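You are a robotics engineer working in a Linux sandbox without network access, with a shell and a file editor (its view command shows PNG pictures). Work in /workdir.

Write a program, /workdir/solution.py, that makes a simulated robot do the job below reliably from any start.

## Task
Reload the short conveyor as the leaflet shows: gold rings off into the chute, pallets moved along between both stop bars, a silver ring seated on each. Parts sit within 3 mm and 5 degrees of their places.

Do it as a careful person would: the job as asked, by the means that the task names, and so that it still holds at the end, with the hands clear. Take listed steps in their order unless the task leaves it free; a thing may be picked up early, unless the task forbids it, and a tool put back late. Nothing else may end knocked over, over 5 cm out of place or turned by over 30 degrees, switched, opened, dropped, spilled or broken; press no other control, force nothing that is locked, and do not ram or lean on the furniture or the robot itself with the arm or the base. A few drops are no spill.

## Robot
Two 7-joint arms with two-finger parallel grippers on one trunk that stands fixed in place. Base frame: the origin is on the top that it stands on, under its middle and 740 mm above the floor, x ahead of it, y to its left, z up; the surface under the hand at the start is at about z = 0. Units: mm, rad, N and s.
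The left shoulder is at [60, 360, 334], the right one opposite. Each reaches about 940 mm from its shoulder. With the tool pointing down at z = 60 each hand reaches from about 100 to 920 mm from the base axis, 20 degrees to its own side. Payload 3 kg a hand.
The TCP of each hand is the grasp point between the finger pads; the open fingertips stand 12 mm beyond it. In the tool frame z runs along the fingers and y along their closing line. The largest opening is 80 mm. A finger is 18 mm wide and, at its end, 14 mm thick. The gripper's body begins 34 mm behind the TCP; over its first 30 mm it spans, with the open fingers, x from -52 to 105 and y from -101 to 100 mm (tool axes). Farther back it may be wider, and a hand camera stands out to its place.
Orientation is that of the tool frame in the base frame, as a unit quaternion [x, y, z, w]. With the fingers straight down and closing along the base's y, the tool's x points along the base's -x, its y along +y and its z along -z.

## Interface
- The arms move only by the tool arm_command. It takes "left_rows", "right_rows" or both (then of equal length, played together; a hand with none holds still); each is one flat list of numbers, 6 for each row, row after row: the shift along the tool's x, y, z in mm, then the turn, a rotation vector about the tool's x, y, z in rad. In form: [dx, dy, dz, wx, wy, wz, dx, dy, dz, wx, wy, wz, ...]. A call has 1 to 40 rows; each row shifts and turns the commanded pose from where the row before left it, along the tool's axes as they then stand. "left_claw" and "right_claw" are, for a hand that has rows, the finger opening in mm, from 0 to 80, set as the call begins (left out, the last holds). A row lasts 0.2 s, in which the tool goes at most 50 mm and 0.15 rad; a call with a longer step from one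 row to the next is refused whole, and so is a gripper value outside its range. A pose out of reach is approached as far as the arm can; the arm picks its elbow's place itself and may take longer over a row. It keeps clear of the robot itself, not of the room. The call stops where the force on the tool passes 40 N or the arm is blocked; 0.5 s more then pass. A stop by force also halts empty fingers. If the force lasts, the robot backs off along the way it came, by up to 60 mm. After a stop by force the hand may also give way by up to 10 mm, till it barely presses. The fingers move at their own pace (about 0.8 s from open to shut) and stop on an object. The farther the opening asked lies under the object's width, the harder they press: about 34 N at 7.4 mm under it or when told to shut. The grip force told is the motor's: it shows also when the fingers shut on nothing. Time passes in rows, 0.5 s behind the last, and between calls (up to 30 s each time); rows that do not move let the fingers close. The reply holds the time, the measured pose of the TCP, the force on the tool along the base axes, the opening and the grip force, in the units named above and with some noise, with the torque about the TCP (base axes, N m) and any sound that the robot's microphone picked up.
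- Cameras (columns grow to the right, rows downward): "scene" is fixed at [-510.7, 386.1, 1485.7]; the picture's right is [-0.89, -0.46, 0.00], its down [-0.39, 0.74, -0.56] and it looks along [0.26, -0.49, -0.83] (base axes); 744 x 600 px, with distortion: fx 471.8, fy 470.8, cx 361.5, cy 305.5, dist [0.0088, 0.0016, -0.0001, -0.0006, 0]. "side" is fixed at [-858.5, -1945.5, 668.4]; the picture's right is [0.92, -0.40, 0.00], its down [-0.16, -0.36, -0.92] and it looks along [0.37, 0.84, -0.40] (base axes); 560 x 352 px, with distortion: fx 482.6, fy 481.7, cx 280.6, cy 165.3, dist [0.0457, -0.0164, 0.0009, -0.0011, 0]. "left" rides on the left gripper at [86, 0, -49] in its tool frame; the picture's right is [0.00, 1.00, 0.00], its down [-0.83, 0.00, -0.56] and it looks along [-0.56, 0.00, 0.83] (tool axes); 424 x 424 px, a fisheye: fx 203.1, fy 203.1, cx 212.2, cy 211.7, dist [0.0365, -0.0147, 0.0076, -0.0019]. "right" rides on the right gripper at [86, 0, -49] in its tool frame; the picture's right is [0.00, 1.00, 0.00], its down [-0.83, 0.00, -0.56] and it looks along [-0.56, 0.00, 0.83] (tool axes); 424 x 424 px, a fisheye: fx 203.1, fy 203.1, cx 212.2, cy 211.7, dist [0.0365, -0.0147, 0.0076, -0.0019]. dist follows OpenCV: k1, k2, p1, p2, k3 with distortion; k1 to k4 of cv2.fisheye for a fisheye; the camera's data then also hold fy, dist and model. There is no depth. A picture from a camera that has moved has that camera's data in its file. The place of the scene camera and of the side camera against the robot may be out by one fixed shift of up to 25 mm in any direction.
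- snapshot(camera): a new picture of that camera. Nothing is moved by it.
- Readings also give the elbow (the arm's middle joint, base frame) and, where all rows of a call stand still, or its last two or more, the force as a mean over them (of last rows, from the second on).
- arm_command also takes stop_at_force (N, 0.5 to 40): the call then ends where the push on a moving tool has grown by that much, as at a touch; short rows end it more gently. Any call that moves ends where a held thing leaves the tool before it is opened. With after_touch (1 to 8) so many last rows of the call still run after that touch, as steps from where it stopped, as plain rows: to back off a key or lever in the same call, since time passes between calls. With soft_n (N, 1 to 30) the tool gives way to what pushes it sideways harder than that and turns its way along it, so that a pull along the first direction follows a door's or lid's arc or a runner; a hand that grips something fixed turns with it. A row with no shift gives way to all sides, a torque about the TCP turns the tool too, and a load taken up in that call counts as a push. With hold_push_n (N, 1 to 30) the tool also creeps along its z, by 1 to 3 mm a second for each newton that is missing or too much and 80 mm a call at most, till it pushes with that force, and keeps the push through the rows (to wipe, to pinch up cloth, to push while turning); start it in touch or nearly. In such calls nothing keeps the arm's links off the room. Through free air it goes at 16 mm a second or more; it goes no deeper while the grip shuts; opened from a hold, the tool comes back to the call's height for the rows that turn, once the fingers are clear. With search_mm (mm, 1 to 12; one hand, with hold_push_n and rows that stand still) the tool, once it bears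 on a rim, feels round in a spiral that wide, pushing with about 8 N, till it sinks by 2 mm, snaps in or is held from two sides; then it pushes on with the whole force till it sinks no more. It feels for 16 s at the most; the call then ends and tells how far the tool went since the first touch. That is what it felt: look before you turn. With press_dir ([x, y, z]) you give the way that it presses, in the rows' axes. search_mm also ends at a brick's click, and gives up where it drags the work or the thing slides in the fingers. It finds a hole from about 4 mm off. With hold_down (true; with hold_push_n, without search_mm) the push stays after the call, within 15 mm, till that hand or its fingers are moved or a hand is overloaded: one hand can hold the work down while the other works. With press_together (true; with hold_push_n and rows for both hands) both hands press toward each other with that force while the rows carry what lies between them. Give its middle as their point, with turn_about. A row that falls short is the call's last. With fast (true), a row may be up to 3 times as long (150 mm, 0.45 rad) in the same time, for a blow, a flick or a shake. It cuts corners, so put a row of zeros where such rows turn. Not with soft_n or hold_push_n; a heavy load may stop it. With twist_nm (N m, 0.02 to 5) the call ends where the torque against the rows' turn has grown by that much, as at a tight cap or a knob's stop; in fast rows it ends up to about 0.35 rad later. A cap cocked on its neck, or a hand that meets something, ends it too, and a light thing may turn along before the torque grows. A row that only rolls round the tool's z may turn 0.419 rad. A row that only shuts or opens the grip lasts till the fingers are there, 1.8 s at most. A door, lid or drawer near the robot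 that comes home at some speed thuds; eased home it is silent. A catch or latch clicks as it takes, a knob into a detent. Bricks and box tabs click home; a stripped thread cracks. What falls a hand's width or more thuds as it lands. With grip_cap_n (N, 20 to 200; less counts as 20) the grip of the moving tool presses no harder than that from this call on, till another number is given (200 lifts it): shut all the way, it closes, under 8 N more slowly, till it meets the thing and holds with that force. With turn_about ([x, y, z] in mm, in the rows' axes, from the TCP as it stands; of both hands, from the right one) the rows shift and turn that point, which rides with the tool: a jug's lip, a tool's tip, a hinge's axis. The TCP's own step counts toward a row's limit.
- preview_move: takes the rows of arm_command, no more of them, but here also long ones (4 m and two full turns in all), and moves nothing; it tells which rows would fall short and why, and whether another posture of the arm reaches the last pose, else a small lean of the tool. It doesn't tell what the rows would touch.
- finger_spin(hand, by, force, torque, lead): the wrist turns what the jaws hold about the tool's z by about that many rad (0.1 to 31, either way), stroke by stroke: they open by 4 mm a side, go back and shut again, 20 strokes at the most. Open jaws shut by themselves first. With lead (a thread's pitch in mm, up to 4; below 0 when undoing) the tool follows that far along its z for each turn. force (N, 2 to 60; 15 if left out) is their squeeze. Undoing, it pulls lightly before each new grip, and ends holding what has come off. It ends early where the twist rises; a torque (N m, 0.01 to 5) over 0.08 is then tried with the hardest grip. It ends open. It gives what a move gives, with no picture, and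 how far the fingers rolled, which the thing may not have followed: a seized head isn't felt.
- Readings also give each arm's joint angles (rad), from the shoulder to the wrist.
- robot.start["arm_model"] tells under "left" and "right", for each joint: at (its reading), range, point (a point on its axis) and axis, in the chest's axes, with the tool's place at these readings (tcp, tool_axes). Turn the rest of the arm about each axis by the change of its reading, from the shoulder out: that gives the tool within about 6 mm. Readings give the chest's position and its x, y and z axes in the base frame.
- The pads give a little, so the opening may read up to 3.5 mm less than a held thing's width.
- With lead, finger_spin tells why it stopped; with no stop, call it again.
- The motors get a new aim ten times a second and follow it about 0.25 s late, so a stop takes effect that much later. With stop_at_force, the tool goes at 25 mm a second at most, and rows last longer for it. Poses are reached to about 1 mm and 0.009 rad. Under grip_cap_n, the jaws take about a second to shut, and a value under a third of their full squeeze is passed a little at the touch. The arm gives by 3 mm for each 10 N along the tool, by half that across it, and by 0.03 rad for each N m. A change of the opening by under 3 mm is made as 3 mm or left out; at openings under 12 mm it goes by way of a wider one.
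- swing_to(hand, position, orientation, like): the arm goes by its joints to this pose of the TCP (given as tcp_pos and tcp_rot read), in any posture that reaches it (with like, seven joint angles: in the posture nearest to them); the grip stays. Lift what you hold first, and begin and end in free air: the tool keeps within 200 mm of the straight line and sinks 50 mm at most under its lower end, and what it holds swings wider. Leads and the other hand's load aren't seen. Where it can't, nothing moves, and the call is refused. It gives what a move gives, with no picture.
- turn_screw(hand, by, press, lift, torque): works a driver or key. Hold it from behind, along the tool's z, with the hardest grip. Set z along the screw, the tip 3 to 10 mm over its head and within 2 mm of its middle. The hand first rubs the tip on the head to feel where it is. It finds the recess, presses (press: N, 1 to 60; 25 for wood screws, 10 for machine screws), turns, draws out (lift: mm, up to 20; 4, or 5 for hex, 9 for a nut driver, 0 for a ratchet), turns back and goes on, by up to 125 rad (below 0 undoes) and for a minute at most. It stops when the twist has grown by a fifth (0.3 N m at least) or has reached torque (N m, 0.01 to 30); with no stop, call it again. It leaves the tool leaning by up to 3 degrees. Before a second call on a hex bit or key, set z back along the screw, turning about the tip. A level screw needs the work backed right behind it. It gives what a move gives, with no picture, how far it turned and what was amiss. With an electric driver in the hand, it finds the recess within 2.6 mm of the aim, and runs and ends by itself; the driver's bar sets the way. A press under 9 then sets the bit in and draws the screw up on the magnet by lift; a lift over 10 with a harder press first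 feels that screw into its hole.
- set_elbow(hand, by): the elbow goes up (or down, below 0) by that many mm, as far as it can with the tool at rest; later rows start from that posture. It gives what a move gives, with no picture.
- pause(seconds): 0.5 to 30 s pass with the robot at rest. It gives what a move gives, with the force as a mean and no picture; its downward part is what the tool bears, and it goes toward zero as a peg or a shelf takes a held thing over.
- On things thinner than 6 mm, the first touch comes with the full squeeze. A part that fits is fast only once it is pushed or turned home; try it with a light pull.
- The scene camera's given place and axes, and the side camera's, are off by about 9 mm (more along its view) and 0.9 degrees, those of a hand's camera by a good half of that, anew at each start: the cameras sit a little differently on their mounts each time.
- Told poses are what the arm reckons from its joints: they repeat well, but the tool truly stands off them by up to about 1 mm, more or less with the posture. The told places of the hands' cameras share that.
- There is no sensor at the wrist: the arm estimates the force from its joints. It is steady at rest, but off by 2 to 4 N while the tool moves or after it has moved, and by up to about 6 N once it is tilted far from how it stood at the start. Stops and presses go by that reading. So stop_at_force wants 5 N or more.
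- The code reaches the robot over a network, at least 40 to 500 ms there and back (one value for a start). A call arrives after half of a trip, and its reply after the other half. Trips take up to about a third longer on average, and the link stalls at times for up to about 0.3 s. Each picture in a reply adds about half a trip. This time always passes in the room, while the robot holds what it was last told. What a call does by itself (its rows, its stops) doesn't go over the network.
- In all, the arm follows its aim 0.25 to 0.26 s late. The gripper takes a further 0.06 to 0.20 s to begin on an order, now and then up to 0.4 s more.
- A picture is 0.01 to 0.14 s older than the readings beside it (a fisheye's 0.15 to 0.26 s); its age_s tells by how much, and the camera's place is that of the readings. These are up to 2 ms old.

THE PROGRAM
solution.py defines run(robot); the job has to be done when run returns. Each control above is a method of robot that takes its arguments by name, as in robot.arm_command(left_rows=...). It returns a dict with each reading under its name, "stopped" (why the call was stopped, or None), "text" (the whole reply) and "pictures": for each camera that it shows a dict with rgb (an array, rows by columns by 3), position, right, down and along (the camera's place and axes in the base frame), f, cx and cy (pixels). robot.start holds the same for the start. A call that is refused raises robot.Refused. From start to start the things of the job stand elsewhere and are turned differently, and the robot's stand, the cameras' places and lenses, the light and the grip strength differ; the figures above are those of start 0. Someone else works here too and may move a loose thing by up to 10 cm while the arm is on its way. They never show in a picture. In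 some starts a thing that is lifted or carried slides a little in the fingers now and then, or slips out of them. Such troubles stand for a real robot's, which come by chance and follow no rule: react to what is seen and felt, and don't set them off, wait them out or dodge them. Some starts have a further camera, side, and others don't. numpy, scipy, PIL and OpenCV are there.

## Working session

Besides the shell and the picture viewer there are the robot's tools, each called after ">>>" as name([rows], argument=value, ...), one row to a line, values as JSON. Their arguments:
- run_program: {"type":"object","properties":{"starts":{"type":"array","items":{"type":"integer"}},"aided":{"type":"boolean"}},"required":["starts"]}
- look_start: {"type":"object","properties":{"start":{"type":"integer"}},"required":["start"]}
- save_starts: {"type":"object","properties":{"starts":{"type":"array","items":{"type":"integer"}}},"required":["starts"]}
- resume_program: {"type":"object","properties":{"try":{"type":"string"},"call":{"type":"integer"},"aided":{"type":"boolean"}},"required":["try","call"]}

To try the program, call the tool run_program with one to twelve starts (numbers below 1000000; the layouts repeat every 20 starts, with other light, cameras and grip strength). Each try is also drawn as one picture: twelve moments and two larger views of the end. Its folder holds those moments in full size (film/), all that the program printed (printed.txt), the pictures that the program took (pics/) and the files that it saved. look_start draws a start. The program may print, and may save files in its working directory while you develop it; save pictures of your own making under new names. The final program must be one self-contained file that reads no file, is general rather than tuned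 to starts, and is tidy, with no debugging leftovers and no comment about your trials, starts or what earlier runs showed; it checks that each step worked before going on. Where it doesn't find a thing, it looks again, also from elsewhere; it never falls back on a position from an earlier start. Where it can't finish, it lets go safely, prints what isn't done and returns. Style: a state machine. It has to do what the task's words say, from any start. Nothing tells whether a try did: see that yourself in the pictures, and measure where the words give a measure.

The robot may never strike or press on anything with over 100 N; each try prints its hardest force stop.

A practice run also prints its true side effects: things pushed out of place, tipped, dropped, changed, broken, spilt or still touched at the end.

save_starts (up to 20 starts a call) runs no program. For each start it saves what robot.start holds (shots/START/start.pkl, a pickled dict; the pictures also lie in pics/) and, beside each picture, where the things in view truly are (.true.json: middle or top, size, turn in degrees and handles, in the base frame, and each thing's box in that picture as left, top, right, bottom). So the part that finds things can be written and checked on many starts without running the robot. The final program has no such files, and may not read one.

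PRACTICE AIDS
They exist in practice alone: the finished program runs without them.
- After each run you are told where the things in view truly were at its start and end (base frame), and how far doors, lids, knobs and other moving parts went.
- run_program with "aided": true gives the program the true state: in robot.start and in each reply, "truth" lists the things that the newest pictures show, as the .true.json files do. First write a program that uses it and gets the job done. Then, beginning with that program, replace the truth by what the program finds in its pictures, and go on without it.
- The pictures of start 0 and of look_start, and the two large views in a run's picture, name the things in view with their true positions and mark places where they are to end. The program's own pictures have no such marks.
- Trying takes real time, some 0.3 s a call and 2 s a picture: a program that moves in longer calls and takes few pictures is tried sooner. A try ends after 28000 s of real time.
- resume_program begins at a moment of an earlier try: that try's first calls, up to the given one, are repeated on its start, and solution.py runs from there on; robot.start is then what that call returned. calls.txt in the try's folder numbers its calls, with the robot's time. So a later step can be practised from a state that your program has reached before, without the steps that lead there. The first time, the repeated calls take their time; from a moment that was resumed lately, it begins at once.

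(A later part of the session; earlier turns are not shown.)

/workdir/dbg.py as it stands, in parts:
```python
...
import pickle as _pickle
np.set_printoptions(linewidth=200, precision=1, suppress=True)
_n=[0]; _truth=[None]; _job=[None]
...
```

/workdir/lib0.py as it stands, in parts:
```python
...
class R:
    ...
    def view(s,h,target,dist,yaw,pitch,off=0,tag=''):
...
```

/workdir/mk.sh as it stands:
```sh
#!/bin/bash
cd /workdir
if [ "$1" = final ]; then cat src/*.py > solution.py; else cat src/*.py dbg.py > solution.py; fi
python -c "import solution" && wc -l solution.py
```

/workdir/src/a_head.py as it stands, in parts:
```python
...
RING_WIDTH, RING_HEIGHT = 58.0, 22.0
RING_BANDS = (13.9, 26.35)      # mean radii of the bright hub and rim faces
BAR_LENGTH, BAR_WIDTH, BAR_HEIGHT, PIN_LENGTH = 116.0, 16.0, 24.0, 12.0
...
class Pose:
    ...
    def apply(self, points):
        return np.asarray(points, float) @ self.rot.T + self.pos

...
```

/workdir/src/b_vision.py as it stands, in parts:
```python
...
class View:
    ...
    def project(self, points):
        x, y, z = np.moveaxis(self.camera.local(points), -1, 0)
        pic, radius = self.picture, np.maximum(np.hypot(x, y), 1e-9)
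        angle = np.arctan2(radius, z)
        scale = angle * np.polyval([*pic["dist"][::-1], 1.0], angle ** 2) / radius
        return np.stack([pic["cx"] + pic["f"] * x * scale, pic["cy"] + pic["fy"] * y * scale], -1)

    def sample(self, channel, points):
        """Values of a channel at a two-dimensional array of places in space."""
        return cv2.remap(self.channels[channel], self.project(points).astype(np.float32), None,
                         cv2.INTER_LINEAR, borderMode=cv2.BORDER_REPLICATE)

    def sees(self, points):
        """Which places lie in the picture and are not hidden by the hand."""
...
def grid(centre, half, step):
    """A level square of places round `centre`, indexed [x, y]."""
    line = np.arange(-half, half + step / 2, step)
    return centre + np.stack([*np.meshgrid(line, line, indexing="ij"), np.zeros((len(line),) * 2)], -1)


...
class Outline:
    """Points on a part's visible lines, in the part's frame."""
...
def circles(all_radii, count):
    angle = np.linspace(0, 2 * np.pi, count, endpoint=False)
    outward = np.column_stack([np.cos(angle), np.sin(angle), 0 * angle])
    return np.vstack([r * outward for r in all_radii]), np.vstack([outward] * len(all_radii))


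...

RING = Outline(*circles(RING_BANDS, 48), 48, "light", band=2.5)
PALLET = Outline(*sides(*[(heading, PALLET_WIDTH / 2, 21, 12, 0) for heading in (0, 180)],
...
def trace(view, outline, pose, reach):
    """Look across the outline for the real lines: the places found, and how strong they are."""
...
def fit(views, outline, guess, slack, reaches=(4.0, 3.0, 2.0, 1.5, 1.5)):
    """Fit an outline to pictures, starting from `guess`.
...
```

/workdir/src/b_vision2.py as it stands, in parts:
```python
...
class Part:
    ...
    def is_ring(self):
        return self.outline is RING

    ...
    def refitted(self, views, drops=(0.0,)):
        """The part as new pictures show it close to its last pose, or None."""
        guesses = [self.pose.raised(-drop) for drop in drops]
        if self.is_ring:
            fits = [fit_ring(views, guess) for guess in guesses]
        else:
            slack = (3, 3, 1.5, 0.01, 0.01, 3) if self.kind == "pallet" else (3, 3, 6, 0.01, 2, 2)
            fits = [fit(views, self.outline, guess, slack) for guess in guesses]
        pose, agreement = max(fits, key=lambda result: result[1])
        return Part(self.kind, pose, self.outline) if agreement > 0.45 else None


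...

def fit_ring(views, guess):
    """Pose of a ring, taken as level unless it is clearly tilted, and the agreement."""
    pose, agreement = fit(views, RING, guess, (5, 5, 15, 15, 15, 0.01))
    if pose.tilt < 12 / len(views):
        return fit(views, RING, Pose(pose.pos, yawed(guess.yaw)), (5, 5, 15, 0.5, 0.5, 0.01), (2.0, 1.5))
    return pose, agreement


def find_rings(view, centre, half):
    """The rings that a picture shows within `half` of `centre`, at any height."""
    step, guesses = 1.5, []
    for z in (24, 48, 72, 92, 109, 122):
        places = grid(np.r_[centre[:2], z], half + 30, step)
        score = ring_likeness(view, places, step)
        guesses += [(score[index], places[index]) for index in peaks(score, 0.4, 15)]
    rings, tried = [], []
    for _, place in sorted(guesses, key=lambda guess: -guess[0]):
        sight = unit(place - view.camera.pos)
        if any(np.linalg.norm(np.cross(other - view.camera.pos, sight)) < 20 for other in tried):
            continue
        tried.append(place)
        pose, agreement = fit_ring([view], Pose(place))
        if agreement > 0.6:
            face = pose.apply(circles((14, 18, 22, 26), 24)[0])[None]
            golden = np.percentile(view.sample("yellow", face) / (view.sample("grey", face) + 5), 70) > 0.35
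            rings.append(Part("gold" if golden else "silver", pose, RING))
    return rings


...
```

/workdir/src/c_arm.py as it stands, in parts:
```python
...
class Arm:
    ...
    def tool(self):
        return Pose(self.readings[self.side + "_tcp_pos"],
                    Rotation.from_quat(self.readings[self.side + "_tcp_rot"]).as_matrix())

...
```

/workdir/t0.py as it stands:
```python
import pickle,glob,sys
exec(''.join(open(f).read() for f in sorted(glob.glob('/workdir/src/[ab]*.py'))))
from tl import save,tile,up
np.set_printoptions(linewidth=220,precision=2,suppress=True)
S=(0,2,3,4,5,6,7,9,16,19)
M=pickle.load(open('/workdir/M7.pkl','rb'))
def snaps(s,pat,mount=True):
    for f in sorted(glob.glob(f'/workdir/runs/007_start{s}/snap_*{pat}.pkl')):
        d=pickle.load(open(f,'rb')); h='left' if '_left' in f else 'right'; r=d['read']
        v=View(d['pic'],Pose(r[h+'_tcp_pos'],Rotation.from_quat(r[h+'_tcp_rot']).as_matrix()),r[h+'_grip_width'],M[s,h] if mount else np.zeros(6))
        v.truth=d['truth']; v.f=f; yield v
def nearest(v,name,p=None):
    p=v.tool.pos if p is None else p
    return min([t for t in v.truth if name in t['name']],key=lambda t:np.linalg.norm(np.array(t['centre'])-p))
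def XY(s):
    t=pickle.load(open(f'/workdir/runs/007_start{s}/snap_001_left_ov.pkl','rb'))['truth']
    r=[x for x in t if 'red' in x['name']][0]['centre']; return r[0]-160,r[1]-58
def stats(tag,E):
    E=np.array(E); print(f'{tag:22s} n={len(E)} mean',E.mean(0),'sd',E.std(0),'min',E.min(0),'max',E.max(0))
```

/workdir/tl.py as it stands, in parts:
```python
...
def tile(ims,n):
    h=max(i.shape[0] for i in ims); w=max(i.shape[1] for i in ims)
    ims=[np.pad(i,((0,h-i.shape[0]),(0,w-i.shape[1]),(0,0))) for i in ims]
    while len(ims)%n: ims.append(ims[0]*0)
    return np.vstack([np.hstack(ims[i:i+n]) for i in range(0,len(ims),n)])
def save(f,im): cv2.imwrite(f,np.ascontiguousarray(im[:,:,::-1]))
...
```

```bash
cd /workdir && cat > t9.py <<'EOF'
from t0 import *
import t0
def test(tag,pat,name,ks,dz=11):
    E=[]
    for s in S:
        L=list(snaps(s,pat))
        for k in ks:
            v=L[k]; t=nearest(v,name); c=np.array(t['centre'])+[0,0,dz]
            if t['tilt']>10 or np.linalg.norm(c-v.tool.pos)>130: continue
            p,a=fit([v],RING,Pose(c),(5,5,0.01,0.01,0.01,0.01))
            pts,out,found,st=trace(v,RING,p,2.0)
            ok=v.sees(pts)&(st>0.25*np.percentile(st,70))
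            r=np.linalg.norm((found-p.pos)[:,:2],axis=1)
            E.append([np.median(r[:48][ok[:48]]),np.median(r[48:][ok[48:]])])
    stats(tag,E)
test('gold pallet','_g','gold',(0,1,2))
test('gold held','left_held','gold',(0,2,4))
test('gold held chute','left_held','gold',(1,3,5))
test('gold chute','_ch','gold',(0,1,2))
test('silver tray','_s','silver',(0,1,2))
test('silver held','right_held','silver',(4,5,6,7,8,9))
test('silver done','_done','silver',(0,1,2))
ims=[]
for s in (0,3,6):
    for pat,name,k in (('_g','gold',0),('left_held','gold',1),('_ch','gold',1),('_s','silver',0),('right_held','silver',5),('_done','silver',1)):
        v=list(snaps(s,pat))[k]; t=nearest(v,name); c=np.array(t['centre'])+[0,0,11]
        g=grid(c,40,0.3)[::-1,::-1]
        q=v.project(g).astype(np.float32)
        im=cv2.remap(v.picture['rgb'],q,None,cv2.INTER_CUBIC)
        ims.append(im)
save('v/a.png',tile(ims,6))
EOF
python t9.py
```

```text
gold pallet            n=30 mean [13.78 26.52] sd [0.1 0.2] min [13.59 26.1 ] max [13.97 26.93]
gold held              n=30 mean [13.89 26.27] sd [0.11 0.22] min [13.66 25.7 ] max [14.14 26.57]
gold held chute        n=30 mean [14.4  26.49] sd [0.26 0.21] min [13.94 26.08] max [14.83 27.02]
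gold chute             n=30 mean [13.91 26.33] sd [0.11 0.17] min [13.73 25.91] max [14.22 26.68]
silver tray            n=30 mean [13.44 26.01] sd [0.12 0.14] min [13.23 25.72] max [13.7  26.34]
silver held            n=60 mean [13.83 25.71] sd [0.13 0.21] min [13.54 25.3 ] max [14.08 26.27]
silver done            n=30 mean [13.58 26.3 ] sd [0.1  0.13] min [13.39 25.97] max [13.86 26.51]
```

View /workdir/v/a.png

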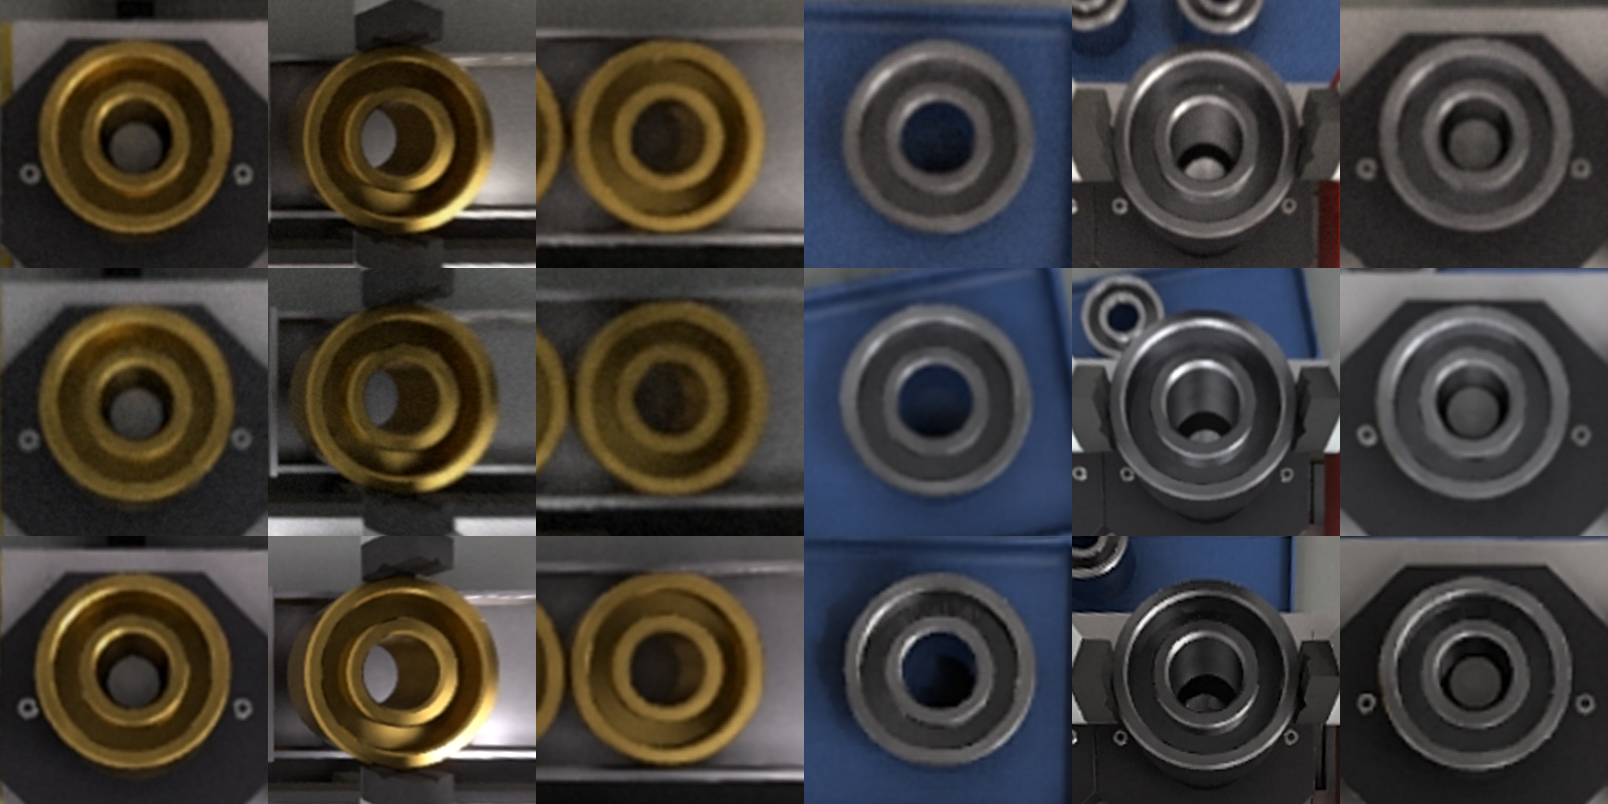

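```bash
cd /workdir && python - <<'EOF'
import re
def sub(f,a,b,n=1):
    s=open(f).read(); assert s.count(a)>=1,(f,a); open(f,'w').write(s.replace(a,b) if n==0 else s.replace(a,b,n))
sub('src/a_head.py','RING_BANDS = (13.9, 26.35)      # mean radii of the bright hub and rim faces',
 'RING_BANDS = {"gold": (13.9, 26.4), "silver": (13.6, 26.0)}     # mean radii of the bright hub and rim faces')
sub('src/b_vision.py','RING = Outline(*circles(RING_BANDS, 48), 48, "light", band=2.5)',
 'RINGS = {colour: Outline(*circles(bands, 48), 48, "light", band=2.5) for colour, bands in RING_BANDS.items()}')
f='src/b_vision2.py'
sub(f,'return self.outline is RING','return self.kind in RINGS')
sub(f,'fits = [fit_ring(views, guess) for guess in guesses]','fits = [fit_ring(views, self.outline, guess) for guess in guesses]')
sub(f,'def fit_ring(views, guess):','def fit_ring(views, outline, guess):')
sub(f,'fit(views, RING, guess, (5, 5, 15, 15, 15, 0.01))','fit(views, outline, guess, (5, 5, 15, 15, 15, 0.01))')
sub(f,'return fit(views, RING, Pose(','return fit(views, outline, Pose(')
sub(f,'''        pose, agreement = fit_ring([view], Pose(place))
        if agreement > 0.6:
            face = pose.apply(circles((14, 18, 22, 26), 24)[0])[None]
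            golden = np.percentile(view.sample("yellow", face) / (view.sample("grey", face) + 5), 70) > 0.35
            rings.append(Part("gold" if golden else "silver", pose, RING))
''','''        face = (place + circles((14, 18, 22, 26), 24)[0])[None]
        golden = np.percentile(view.sample("yellow", face) / (view.sample("grey", face) + 5), 70) > 0.35
        colour = "gold" if golden else "silver"
        pose, agreement = fit_ring([view], RINGS[colour], Pose(place))
        if agreement > 0.6:
            rings.append(Part(colour, pose, RINGS[colour]))
''')
s=open('dbg.py').read()
s=s.replace("np.set_printoptions(","_print=print\ndef print(*a):\n    with open('log.txt','a') as f: _print(*a,file=f)\n    if not str(a[0]).startswith(('[','   ')): _print(*a)\nnp.set_printoptions(",1)
open('dbg.py','w').write(s)
EOF
./mk.sh; grep -n "RING\b" src/*.py; cat runs/009_start6/printed.txt | head -120
```

```text
1159 solution.py
[0] survey 0 -> CALIBRATE L1 
[12] calibrate 0 -> FIND_CHUTE L14 left [-3.6 -3.5  4.1] [258.2  60.8   0.1] 0.08 right [-1.3  2.7 -5.7] [257.3  59.9   0.1] 0.08
[66] find_chute 0 -> CHECK L15 [257.6  60.6   0.1] 0.04
[71] check 0 -> FIND L16 
[73] find 0 -> GRASP L18 gold [  0.  334.8 106.8] tilt 0 yaw -0 ERR [-0.2  0.6 -2.1] tt 0
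[81] grasp 0 -> CARRY L19 gold [ -0.1 334.8 107.4] tilt 0 yaw 0 ERR [-0.4  0.6 -1.5] tt 0 tcp-top [ 0.1 -0.2  1.5] w 56.4
[89] carry 0 -> SEAT L19 
      held moved [-0.9  1.5  1.8] tilt 0.0 over goal [-0.8  1.3 36.4] ERR [-0.2  1.9  0.5] tt 0 w 56.4
[94] seat 0 -> CHECK L20 
[105] check 0 -> CHECK L21 miss [ 0.6 -0.1 -1.2] tilt 0.0 ERR [-0.5  1.  -1.1] tt 0
[108] check 1 -> FIND L22 
[110] find 1 -> GRASP L24 gold [ -0.2 224.7 106.9] tilt 0 yaw -0 ERR [-0.4  0.6 -2. ] tt 0
[118] grasp 1 -> CARRY L25 gold [ -0.3 224.7 107.8] tilt 0 yaw 0 ERR [-0.5  0.5 -1.1] tt 0 tcp-top [0.3 0.3 1.3] w 56.4
[129] carry 1 -> SEAT L25 
      held moved [-0.4  1.2  1.1] tilt 0.0 over goal [-0.3  1.1 35.5] ERR [-0.7  2.  -0.4] tt 0 w 56.4
[134] seat 1 -> CHECK L26 
[144] check 1 -> CHECK L27 miss [ 0.   1.6 -1.6] tilt 0.0 ERR [ 0.2 -0.1 -1.5] tt 0
[146] check 2 -> FIND L28 
[149] find 2 -> GRASP L30 gold [ -0.2 114.7 106.7] tilt 0 yaw -0 ERR [-0.2  0.6 -2.2] tt 0
[157] grasp 2 -> CARRY L31 gold [ -0.4 114.5 107.6] tilt 0 yaw 0 ERR [-0.4  0.4 -1.2] tt 0 tcp-top [-0.2  0.4  1.3] w 56.4
[170] carry 2 -> SEAT L31 
      held moved [-0.2  0.1 -1.5] tilt 0.0 over goal [ 0.  -0.6 32.6] ERR [-0.3  0.6 -3.3] tt 0 w 56.4
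[175] seat 2 -> CHECK L32 
[186] check 2 -> CHECK L33 miss [ 0.6 -0.1 -2. ] tilt 0.0 ERR [-0.5  0.6 -1.9] tt 0
[189] check 3 -> FIND L34 
[195] find 3 -> GRASP L36 red [160.9  58.1  42.4] tilt 2 yaw 0 ERR [0.1 0.2 0.5] tt 0
[203] grasp 3 -> CARRY L37 red [160.7  58.2  42.5] tilt 2 yaw 0 ERR [-0.1  0.3  0.5] tt 0 tcp-top [ 0.3 -0.4 -2.7] w 15.9
[219] carry 3 -> SEAT L37 
      held moved [ 0.  -0.4 -1.3] tilt 0.1 over goal [-0.3 -0.4 32.4] ERR [-0.5  0.5 -1.6] tt 1 w 15.9
      feel 8 left [-0.   0.1  9.5] F [-0.5, -1.7, -2.6] stop
      held moved [-0.2  0.1 -0.6] tilt 0.1 over goal [-0.2  0.1  6.9] ERR [-0.4  0.1 -2.1] tt 2 w 15.9
      press {'soft_n': 2} moved [ 0.3  0.  -8.9] F [1.1, -0.4, 3.4]
      held moved [ 0.3 -0.1  0.3] tilt 1.4 over goal [ 0.3  0.1 -1.7] ERR [ 0.2  0.  -1.6] tt 0 w 15.9
[228] seat 3 -> CHECK L40 
[245] check 3 -> CHECK L41 miss [ 0.4  0.2 -0.9] tilt 0.7 ERR [ 0.3  0.1 -0.9] tt 0
[247] check 4 -> FIND L42 
[254] find 4 -> GRASP L44 pallet [  0.4 335.3  74. ] tilt 0 yaw 0 ERR [0.1 1.2 0.1] tt 0
[261] grasp 4 -> SLIDE L45 pallet [  0.3 335.3  74.2] tilt 0 yaw 0 ERR [0.1 1.2 0.3] tt 0 tcp-top [-0.3 -0.4 29.6] w 21.6
[269] slide 4 -> CHECK L45 
[282] check 4 -> CHECK L46 miss [-0.1  0.5  0. ] tilt 0.0 ERR [0.2 0.2 0.1] tt 0
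[284] check 5 -> FIND L47 miss [1.1 5.5 0. ] tilt 0.0 ERR [-0.1 -0.2  0.1] tt 0
[291] find 5 -> GRASP L48 pallet [   1.2 -279.1   74. ] tilt 0 yaw -0 ERR [-0.1 -0.2  0.1] tt 0
[293] grasp 5 -> SLIDE L49 pallet [   1.2 -279.1   73.4] tilt 0 yaw -0 ERR [-0.1 -0.2 -0.5] tt 0 tcp-top [ 0.4 -0.  29.1] w 21.8
[303] slide 5 -> CHECK L49 
[308] check 5 -> CHECK L50 miss [ 0.4 -0.3  0. ] tilt 0.0 ERR [ 0.2 -0.1  0.1] tt 0
[311] check 6 -> FIND L51 miss [1.  5.3 0. ] tilt 0.0 ERR [-0.4 -0.2  0.1] tt 0
[314] find 6 -> GRASP L52 pallet [   0.9 -175.    74. ] tilt 0 yaw 0 ERR [-0.6 -0.1  0.1] tt 0
[317] grasp 6 -> SLIDE L53 pallet [   1.  -175.    73.4] tilt 0 yaw -0 ERR [-0.4 -0.1 -0.6] tt 0 tcp-top [-0.1 -0.1 29.6] w 21.8
[326] slide 6 -> CHECK L53 
[331] check 6 -> CHECK L54 miss [-0.1 -0.   0. ] tilt 0.0 ERR [0.5 0.5 0.1] tt 0
[334] check 7 -> FIND L55 miss [0.1 5.4 0. ] tilt 0.0 ERR [-0.5  0.3  0.1] tt 0
[337] find 7 -> GRASP L56 pallet [  0.2 -70.5  74. ] tilt 0 yaw 0 ERR [-0.4  0.4  0.1] tt 0
[340] grasp 7 -> SLIDE L57 pallet [  0.1 -70.6  73.4] tilt 0 yaw -0 ERR [-0.4  0.3 -0.6] tt 0 tcp-top [ 0.3 -0.1 30.1] w 21.6
[350] slide 7 -> CHECK L57 
[356] check 7 -> CHECK L58 miss [ 0.1 -0.1  0. ] tilt 0.0 ERR [-0.4  0.7  0.1] tt 0
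[358] check 8 -> FIND L59 
[361] find 8 -> GRASP L61 yellow [160.7   2.1  41.2] tilt 1 yaw 0 ERR [ 0.1  0.3 -0.8] tt 0
[368] grasp 8 -> CARRY L62 yellow [160.6   2.2  41.6] tilt 1 yaw 0 ERR [-0.1  0.4 -0.3] tt 0 tcp-top [ 0.2 -0.5  2.4] w 15.6
      held moved [-0.8 -0.1 -0.7] tilt 0.2 over goal [69.7  0.8 71.3] ERR [-1.   0.7 -0.7] tt 1 w 15.6
[378] carry 8 -> SEAT L63 
      held moved [ 0.5 -0.2 -0.3] tilt 0.2 over goal [ 0.9  0.4 33.7] ERR [-0.7  0.4 -1.2] tt 1 w 15.6
      feel 8 left [ 0.8 -0.1  5.3] F [1.6, 0.7, -2.5] stop
      held moved [-0.  -0.1 -0.5] tilt 0.6 over goal [0.6 0.1 7.7] ERR [-0.   0.  -2.3] tt 0 w 15.6
      press {'soft_n': 2} moved [-0.4  1.3 -5.5] F [-0.6, 0.4, 8.7]
      held moved [-0.2  0.3  0.6] tilt 0.5 over goal [0.  1.6 2.8] ERR [-0.6  0.5 -1.2] tt 1 w 15.6
[386] seat 8 -> CHECK L66 
[403] check 8 -> CHECK L67 miss [ 0.4  0.8 -0.4] tilt 0.9 ERR [-0.2  0.7 -0.4] tt 0
[406] check 9 -> FIND L68 
[410] find 9 -> GRASP L70 silver [ 146.6 -280.7   24.5] tilt 0 yaw 0 ERR [ 0.3 -0.6 -1.5] tt 0
[418] grasp 9 -> CARRY L71 silver [ 146.5 -280.5   24.3] tilt 0 yaw -0 ERR [ 0.2 -0.3 -1.6] tt 0 tcp-top [ 0.1 -0.1  1.7] w 56.7
      held moved [ 0.2  0.  -0.8] tilt 0.1 over goal [71.4 -0.6 32.2] ERR [ 0.2  0.4 -2.8] tt 0 w 56.7
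[430] carry 9 -> SEAT L72 
      held moved [-0.3 -0.4  0.5] tilt 0.0 over goal [-0.2 -0.5 34.8] ERR [-0.4 -0.4 -2.2] tt 0 w 56.7
[437] seat 9 -> CHECK L73 
[446] check 9 -> CHECK L74 miss [-0.1 -0.3 -2.6] tilt 0.0 ERR [ 0.  -0.4 -2.5] tt 0
[448] check 10 -> FIND L75 
[451] find 10 -> GRASP L77 silver [ 148.7 -190.9   23.6] tilt 0 yaw 0 ERR [ 0.3 -0.7 -2.3] tt 0
      feel 12 left [-1.3 -0.  -1.2] F [-0.2, -1.4, 1.9] 
[457] grasp 10 -> CARRY L78 silver [ 148.8 -190.4   23.3] tilt 0 yaw -0 ERR [ 0.4 -0.3 -2.6] tt 0 tcp-top [ 0.3 -0.4  0.3] w 56.7
      held moved [-0.6 -0.2  0.5] tilt 0.0 over goal [69.2 -0.3 33.5] ERR [-0.5  0.9 -2.5] tt 0 w 56.7
[470] carry 10 -> SEAT L79 
      held moved [-0.5 -0.3  0.4] tilt 0.0 over goal [ 0.  -0.6 34.2] ERR [-1.1 -0.2 -1.8] tt 0 w 56.7
      feel 8 left [-0.1  0.   0.2] F [1.6, -1.2, -2.6] stop
[478] seat 10 -> CHECK L80 
[486] check 10 -> CHECK L81 miss [-0.5 -0.2 -2.1] tilt 0.0 ERR [-0.8 -0.1 -2.1] tt 0
[488] check 11 -> FIND L82 
[491] find 11 -> GRASP L84 silver [ 151.  -100.6   23.1] tilt 0 yaw 0 ERR [ 0.5 -0.5 -2.8] tt 0
      feel 12 left [0.2 0.6 2.6] F [1.1, -1.0, 2.3] stop
[498] grasp 11 -> CARRY L85 silver [ 150.9 -100.2   22.2] tilt 0 yaw 0 ERR [ 0.4 -0.  -3.8] tt 0 tcp-top [-0.2  0.5  4.2] w 56.7
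      held moved [-0.9  0.5  2. ] tilt 0.0 over goal [68.9 -0.  34.6] ERR [-0.4  0.1 -2.3] tt 0 w 56.7
[513] carry 11 -> SEAT L86 
      held moved [0.  0.5 0.2] tilt 0.0 over goal [-0.3  0.2 34.3] ERR [-0.8  0.6 -1.7] tt 0 w 56.7
      feel 8 left [-0.5  0.2  0.4] F [0.7, -0.9, -2.7] stop
[521] seat 11 -> CHECK L87 
[531] check 11 -> CHECK L88 miss [-0.2 -0.2 -2.1] tilt 0.0 ERR [-0.4  0.1 -2. ] tt 0
[533] check 0 -> CHECK L89 miss [ 0.8  0.1 -0.8] tilt 0.0 ERR [-0.4  0.8 -0.7] tt 0
[541] check 1 -> CHECK L90 miss [-0.1  1.5 -1.2] tilt 0.0 ERR [ 0.1  0.  -1.1] tt 0
[544] check 2 -> CHECK L91 miss [ 0.1 -0.1 -1.4] tilt 0.0 ERR [-0.5  1.1 -1.3] tt 0
[546] check 3 -> CHECK L92 miss [ 0.3 -0.2 -1. ] tilt 0.4 ERR [ 0.1 -0.3 -1. ] tt 0
[554] check 4 -> CHECK L93 miss [ 0.5 -5.5  0. ] tilt 0.0 ERR [0.8 0.3 0.1] tt 0
[560] check 5 -> CHECK L94 miss [ 0.6 -0.1  0. ] tilt 0.0 ERR [0.3 0.1 0.1] tt 0
[567] check 6 -> CHECK L95 miss [ 0.2 -0.3  0. ] tilt 0.0 ERR [-0.2  0.2  0.1] tt 0
[570] check 7 -> CHECK L96 miss [ 0.9 -0.5  0. ] tilt 0.0 ERR [0.3 0.3 0.1] tt 0
[573] check 8 -> CHECK L97 miss [ 0.2  0.8 -0.8] tilt 0.5 ERR [-0.4  0.7 -0.7] tt 0
[576] check 9 -> CHECK L98 miss [-0.1 -0.1 -2.1] tilt 0.0 ERR [-0.1 -0.  -2. ] tt 0
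[579] check 10 -> CHECK L99 miss [-0.4 -0.2 -2.9] tilt 0.0 ERR [-0.6 -0.  -2.8] tt 0
[582] check 11 -> FINISH L100 miss [-0.4 -0.2 -1.7] tilt 0.0 ERR [-0.2 -0.1 -1.6] tt 0
[585] finish 0 -> END L100 
The conveyor is reloaded.
```

```bash
cd /workdir && sed -i 's/"gold": (13.9, 26.4)/"gold": (13.85, 26.2)/' src/a_head.py && ./mk.sh
```

```text
1159 solution.py
```

>>> run_program(starts=[0,2,4,5,9,1], aided=true)

```text
start 0: the program ran to its end; ended at 768 s after 592 calls; force stops 0; side effects: none; picture: runs/010_start0/film.png
truly, at the start (base frame, mm): gold hub ring middle [308.0, 175.0, 98.0], turned 180.0 degrees; small pallet middle [308.0, 175.0, 71.0], turned -90.0 degrees; silver hub ring middle [474.0, -139.0, 15.0], turned 178.0 degrees; gold hub ring middle [308.0, 285.0, 98.0], turned 180.0 degrees; small pallet middle [308.0, 285.0, 71.0], turned -90.0 degrees; silver hub ring middle [471.0, -229.0, 15.0], turned 178.0 degrees; gold hub ring middle [310.0, 399.0, 98.0], turned 180.0 degrees; small pallet middle [310.0, 399.0, 71.0], turned -90.0 degrees; silver hub ring middle [469.0, -319.0, 15.0], turned 178.0 degrees; red stop bar middle [468.0, 118.0, 24.0], turned -90.0 degrees; yellow stop bar middle [468.0, 62.0, 24.0], turned -90.0 degrees; conveyor leaflet middle [648.0, 45.0, 133.0], turned -91.0 degrees; blank tray middle [471.0, -229.0, 6.0], turned -92.0 degrees; accordion spring middle [362.0, -419.0, 15.0], turned -90.0 degrees; accordion spring middle [318.0, -419.0, 15.0], turned -90.0 degrees
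truly, at the end (base frame, mm): gold hub ring middle [433.0, 275.0, 61.0], turned 90.0 degrees; small pallet middle [308.0, -225.0, 71.0], turned -90.0 degrees; silver hub ring middle [308.0, -224.0, 98.0], turned 179.0 degrees; gold hub ring middle [433.0, 336.0, 61.0], turned 61.0 degrees; small pallet middle [309.0, -120.0, 71.0], turned -90.0 degrees; silver hub ring middle [309.0, -120.0, 98.0], turned -170.0 degrees; gold hub ring middle [433.0, 396.0, 61.0], turned 64.0 degrees; small pallet middle [309.0, -16.0, 71.0], turned -90.0 degrees; silver hub ring middle [309.0, -16.0, 98.0], turned -179.0 degrees; red stop bar middle [308.0, -285.0, 66.0], turned -90.0 degrees; yellow stop bar middle [308.0, 47.0, 66.0], turned -90.0 degrees; accordion spring middle [362.0, -463.0, 15.0], turned -90.0 degrees; accordion spring middle [318.0, -419.0, 15.0], turned -90.0 degrees; accordion spring middle [318.0, -463.0, 15.0], turned -90.0 degrees; clutch roller middle [362.0, -507.0, 15.0], turned -180.0 degrees; clutch roller middle [318.0, -507.0, 15.0], turned -180.0 degrees
silver ring onto pallet 1: the part slipped out
silver ring onto pallet 3: the part slipped out
pallet 3 into its place: the part cannot be grasped where it lies
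pallet 3 into its place: the part cannot be grasped where it lies
pallet 3 into its place: the part cannot be grasped where it lies
pallet 3 into its place: the part cannot be grasped where it lies
pallet 3 into its place: the part cannot be grasped where it lies
Not done: pallet 3 into its place

start 2: the program ran to its end; ended at 570 s after 479 calls; force stops 0; side effects: none; picture: runs/010_start2/film.png
truly, at the start (base frame, mm): gold hub ring middle [258.0, 125.0, 98.0], turned 180.0 degrees; small pallet middle [258.0, 125.0, 71.0], turned -90.0 degrees; silver hub ring middle [414.0, -197.0, 15.0], turned -177.0 degrees; gold hub ring middle [258.0, 235.0, 98.0], turned 180.0 degrees; small pallet middle [258.0, 235.0, 71.0], turned -90.0 degrees; silver hub ring middle [419.0, -287.0, 15.0], turned -177.0 degrees; gold hub ring middle [258.0, 345.0, 98.0], turned 180.0 degrees; small pallet middle [258.0, 345.0, 71.0], turned -90.0 degrees; silver hub ring middle [423.0, -376.0, 15.0], turned -177.0 degrees; red stop bar middle [418.0, 68.0, 24.0], turned -90.0 degrees; yellow stop bar middle [418.0, 12.0, 24.0], turned -90.0 degrees; conveyor leaflet middle [598.0, -5.0, 133.0], turned -91.0 degrees; blank tray middle [419.0, -287.0, 6.0], turned -87.0 degrees; accordion spring middle [312.0, -469.0, 15.0], turned -90.0 degrees
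truly, at the end (base frame, mm): gold hub ring middle [382.0, 225.0, 61.0], turned 91.0 degrees; small pallet middle [259.0, -274.0, 71.0], turned -90.0 degrees; silver hub ring middle [259.0, -274.0, 98.0], turned -178.0 degrees; gold hub ring middle [383.0, 287.0, 61.0], turned 90.0 degrees; small pallet middle [258.0, -170.0, 71.0], turned -90.0 degrees; silver hub ring middle [258.0, -170.0, 98.0], turned -178.0 degrees; gold hub ring middle [384.0, 347.0, 61.0], turned 90.0 degrees; small pallet middle [258.0, -66.0, 71.0], turned -90.0 degrees; silver hub ring middle [258.0, -66.0, 98.0], turned -177.0 degrees; red stop bar middle [258.0, -335.0, 66.0], turned -90.0 degrees; yellow stop bar middle [258.0, -2.0, 66.0], turned -90.0 degrees; accordion spring middle [312.0, -469.0, 15.0], turned -90.0 degrees; accordion spring middle [312.0, -513.0, 15.0], turned -90.0 degrees; accordion spring middle [268.0, -469.0, 15.0], turned -90.0 degrees; blank tray middle [419.0, -286.0, 6.0], turned -87.0 degrees; accordion spring middle [268.0, -513.0, 15.0], turned -90.0 degrees
The conveyor is reloaded.

start 4: the program ran to its end; ended at 552 s after 506 calls; force stops 0; side effects: none; picture: runs/010_start4/film.png
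truly, at the start (base frame, mm): gold hub ring middle [258.0, 125.0, 98.0], turned 180.0 degrees; small pallet middle [258.0, 125.0, 71.0], turned -90.0 degrees; silver hub ring middle [385.0, -154.0, 15.0], turned -175.0 degrees; gold hub ring middle [258.0, 235.0, 98.0], turned 180.0 degrees; small pallet middle [258.0, 235.0, 71.0], turned -90.0 degrees; silver hub ring middle [393.0, -243.0, 15.0], turned -175.0 degrees; gold hub ring middle [258.0, 345.0, 98.0], turned 180.0 degrees; small pallet middle [258.0, 345.0, 71.0], turned -90.0 degrees; silver hub ring middle [401.0, -333.0, 15.0], turned -175.0 degrees; red stop bar middle [418.0, 68.0, 24.0], turned -90.0 degrees; yellow stop bar middle [418.0, 12.0, 24.0], turned -90.0 degrees; conveyor leaflet middle [596.0, -28.0, 133.0], turned -89.0 degrees; blank tray middle [393.0, -243.0, 6.0], turned -85.0 degrees
truly, at the end (base frame, mm): gold hub ring middle [383.0, 228.0, 61.0], turned -64.0 degrees; small pallet middle [259.0, -275.0, 71.0], turned -90.0 degrees; silver hub ring middle [259.0, -275.0, 98.0], turned -180.0 degrees; gold hub ring middle [384.0, 288.0, 61.0], turned 91.0 degrees; small pallet middle [260.0, -171.0, 71.0], turned -89.0 degrees; silver hub ring middle [259.0, -171.0, 98.0], turned -175.0 degrees; gold hub ring middle [384.0, 346.0, 61.0], turned 90.0 degrees; small pallet middle [258.0, -66.0, 71.0], turned -90.0 degrees; silver hub ring middle [259.0, -66.0, 98.0], turned -176.0 degrees; red stop bar middle [258.0, -335.0, 66.0], turned -90.0 degrees; yellow stop bar middle [258.0, -3.0, 66.0], turned -90.0 degrees; accordion spring middle [312.0, -469.0, 15.0], turned -90.0 degrees; accordion spring middle [312.0, -513.0, 15.0], turned -90.0 degrees; accordion spring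 middle [268.0, -469.0, 15.0], turned -90.0 degrees; accordion spring middle [268.0, -513.0, 15.0], turned -90.0 degrees; clutch roller middle [312.0, -557.0, 15.0], turned -180.0 degrees
pallet 2 into its place: the part cannot be grasped where it lies
pallet 2 into its place: the part cannot be grasped where it lies
pallet 2 into its place: the part cannot be grasped where it lies
pallet 2 into its place: the part cannot be grasped where it lies
pallet 2 into its place: the part cannot be grasped where it lies
Not done: pallet 2 into its place

start 5: the program ran to its end; ended at 373 s after 283 calls; force stops 0; side effects: none; picture: runs/010_start5/film.png
truly, at the start (base frame, mm): gold hub ring middle [258.0, 125.0, 98.0], turned 180.0 degrees; small pallet middle [258.0, 125.0, 71.0], turned -90.0 degrees; silver hub ring middle [392.0, -159.0, 15.0], turned -179.0 degrees; gold hub ring middle [258.0, 235.0, 98.0], turned 180.0 degrees; small pallet middle [258.0, 235.0, 71.0], turned -90.0 degrees; silver hub ring middle [394.0, -249.0, 15.0], turned -179.0 degrees; gold hub ring middle [258.0, 345.0, 98.0], turned 180.0 degrees; small pallet middle [258.0, 345.0, 71.0], turned -90.0 degrees; silver hub ring middle [396.0, -339.0, 15.0], turned -179.0 degrees; red stop bar middle [418.0, 68.0, 24.0], turned -90.0 degrees; yellow stop bar middle [418.0, 12.0, 24.0], turned -90.0 degrees; conveyor leaflet middle [590.0, -1.0, 133.0], turned -90.0 degrees; blank tray middle [394.0, -249.0, 6.0], turned -89.0 degrees; accordion spring middle [312.0, -469.0, 15.0], turned -90.0 degrees; accordion spring middle [268.0, -469.0, 15.0], turned -90.0 degrees
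truly, at the end (base frame, mm): gold hub ring middle [383.0, 226.0, 61.0], turned 90.0 degrees; small pallet middle [258.0, 126.0, 71.0], turned -90.0 degrees; silver hub ring middle [392.0, -159.0, 15.0], turned -179.0 degrees; gold hub ring middle [384.0, 286.0, 61.0], turned 90.0 degrees; small pallet middle [258.0, 235.0, 71.0], turned -90.0 degrees; silver hub ring middle [394.0, -249.0, 15.0], turned -179.0 degrees; gold hub ring middle [384.0, 347.0, 61.0], turned 150.0 degrees; small pallet middle [258.0, 346.0, 71.0], turned -90.0 degrees; silver hub ring middle [396.0, -339.0, 15.0], turned -179.0 degrees; red stop bar middle [419.0, 48.0, 26.0], turned 106.0 degrees; yellow stop bar middle [418.0, 12.0, 24.0], turned -91.0 degrees; accordion spring middle [312.0, -469.0, 15.0], turned -90.0 degrees; accordion spring middle [312.0, -513.0, 15.0], turned -90.0 degrees; accordion spring middle [268.0, -469.0, 15.0], turned -90.0 degrees; accordion spring middle [268.0, -513.0, 15.0], turned -90.0 degrees; clutch roller middle [312.0, -557.0, 15.0], turned -180.0 degrees
red stop bar into its holes: the part slipped out
red stop bar into its holes: the part cannot be grasped where it lies
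red stop bar into its holes: the part cannot be grasped where it lies
red stop bar into its holes: the part cannot be grasped where it lies
red stop bar into its holes: the part cannot be grasped where it lies
red stop bar into its holes: the part cannot be grasped where it lies
Not done: red stop bar into its holes; pallets along the conveyor; pallet 1 into its place; pallet 2 into its place; pallet 3 into its place; yellow stop bar into its holes; silver ring onto pallet 1; silver ring onto pallet 2; silver ring onto pallet 3

start 9: the program ran to its end; ended at 309 s after 258 calls; force stops 0; side effects: none; picture: runs/010_start9/film.png
truly, at the start (base frame, mm): gold hub ring middle [308.0, 75.0, 98.0], turned 180.0 degrees; small pallet middle [308.0, 75.0, 71.0], turned -90.0 degrees; silver hub ring middle [415.0, -161.0, 15.0], turned -166.0 degrees; gold hub ring middle [308.0, 185.0, 98.0], turned 180.0 degrees; small pallet middle [308.0, 185.0, 71.0], turned -90.0 degrees; silver hub ring middle [436.0, -249.0, 15.0], turned -166.0 degrees; gold hub ring middle [308.0, 295.0, 98.0], turned 180.0 degrees; small pallet middle [308.0, 295.0, 71.0], turned -90.0 degrees; silver hub ring middle [458.0, -336.0, 15.0], turned -166.0 degrees; red stop bar middle [468.0, 18.0, 24.0], turned -90.0 degrees; yellow stop bar middle [468.0, -38.0, 24.0], turned -90.0 degrees; conveyor leaflet middle [649.0, -40.0, 133.0], turned -90.0 degrees; blank tray middle [436.0, -249.0, 6.0], turned -76.0 degrees
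truly, at the end (base frame, mm): gold hub ring middle [308.0, 75.0, 98.0], turned 180.0 degrees; small pallet middle [308.0, 75.0, 71.0], turned -90.0 degrees; silver hub ring middle [415.0, -161.0, 15.0], turned -166.0 degrees; gold hub ring middle [433.0, 235.0, 61.0], turned 64.0 degrees; small pallet middle [308.0, 185.0, 71.0], turned -90.0 degrees; silver hub ring middle [436.0, -249.0, 15.0], turned -166.0 degrees; gold hub ring middle [434.0, 296.0, 61.0], turned 90.0 degrees; small pallet middle [308.0, 295.0, 71.0], turned -90.0 degrees; silver hub ring middle [458.0, -336.0, 15.0], turned -166.0 degrees; red stop bar middle [468.0, 18.0, 24.0], turned -90.0 degrees; yellow stop bar middle [468.0, -38.0, 24.0], turned -90.0 degrees; accordion spring middle [362.0, -519.0, 15.0], turned -90.0 degrees; accordion spring middle [318.0, -519.0, 15.0], turned -90.0 degrees; accordion spring middle [362.0, -563.0, 15.0], turned -90.0 degrees; accordion spring middle [274.0, -519.0, 15.0], turned -90.0 degrees; accordion spring middle [318.0, -563.0, 15.0], turned -90.0 degrees
Not done: gold ring 2 into the chute; gold ring 3 into the chute; red stop bar into its holes; pallets along the conveyor; pallet 1 into its place; pallet 2 into its place; pallet 3 into its place; yellow stop bar into its holes; silver ring onto pallet 1; silver ring onto pallet 2; silver ring onto pallet 3

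start 1: the program ran to its end; ended at 711 s after 537 calls; force stops 0; side effects: none; picture: runs/010_start1/film.png
truly, at the start (base frame, mm): gold hub ring middle [308.0, 175.0, 98.0], turned 180.0 degrees; small pallet middle [308.0, 175.0, 71.0], turned -90.0 degrees; silver hub ring middle [455.0, -126.0, 15.0], turned -179.0 degrees; gold hub ring middle [308.0, 285.0, 98.0], turned 180.0 degrees; small pallet middle [308.0, 285.0, 71.0], turned -90.0 degrees; silver hub ring middle [456.0, -216.0, 15.0], turned -179.0 degrees; gold hub ring middle [308.0, 395.0, 98.0], turned 180.0 degrees; small pallet middle [308.0, 395.0, 71.0], turned -90.0 degrees; silver hub ring middle [458.0, -306.0, 15.0], turned -179.0 degrees; red stop bar middle [468.0, 118.0, 24.0], turned -90.0 degrees; yellow stop bar middle [468.0, 62.0, 24.0], turned -90.0 degrees; conveyor leaflet middle [642.0, 60.0, 133.0], turned -90.0 degrees; blank tray middle [456.0, -216.0, 6.0], turned -89.0 degrees
truly, at the end (base frame, mm): gold hub ring middle [433.0, 275.0, 61.0], turned 90.0 degrees; small pallet middle [310.0, -225.0, 71.0], turned -90.0 degrees; silver hub ring middle [308.0, -121.0, 98.0], turned -179.0 degrees; gold hub ring middle [434.0, 336.0, 61.0], turned 32.0 degrees; small pallet middle [308.0, -121.0, 71.0], turned -90.0 degrees; silver hub ring middle [310.0, -225.0, 98.0], turned -179.0 degrees; gold hub ring middle [432.0, 396.0, 61.0], turned 90.0 degrees; small pallet middle [309.0, -17.0, 71.0], turned -90.0 degrees; silver hub ring middle [309.0, -17.0, 98.0], turned -179.0 degrees; red stop bar middle [308.0, -285.0, 66.0], turned -90.0 degrees; yellow stop bar middle [308.0, 47.0, 66.0], turned -90.0 degrees; accordion spring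 middle [362.0, -463.0, 15.0], turned -90.0 degrees; accordion spring middle [318.0, -419.0, 15.0], turned -90.0 degrees; accordion spring middle [318.0, -463.0, 15.0], turned -90.0 degrees; clutch roller middle [362.0, -507.0, 15.0], turned 180.0 degrees; clutch roller middle [318.0, -507.0, 15.0], turned 180.0 degrees
pallet 1 into its place: the part cannot be grasped where it lies
pallet 1 into its place: the part cannot be grasped where it lies
pallet 1 into its place: the part cannot be grasped where it lies
pallet 1 into its place: the part cannot be grasped where it lies
pallet 1 into its place: the part cannot be grasped where it lies
Not done: pallet 1 into its place
```

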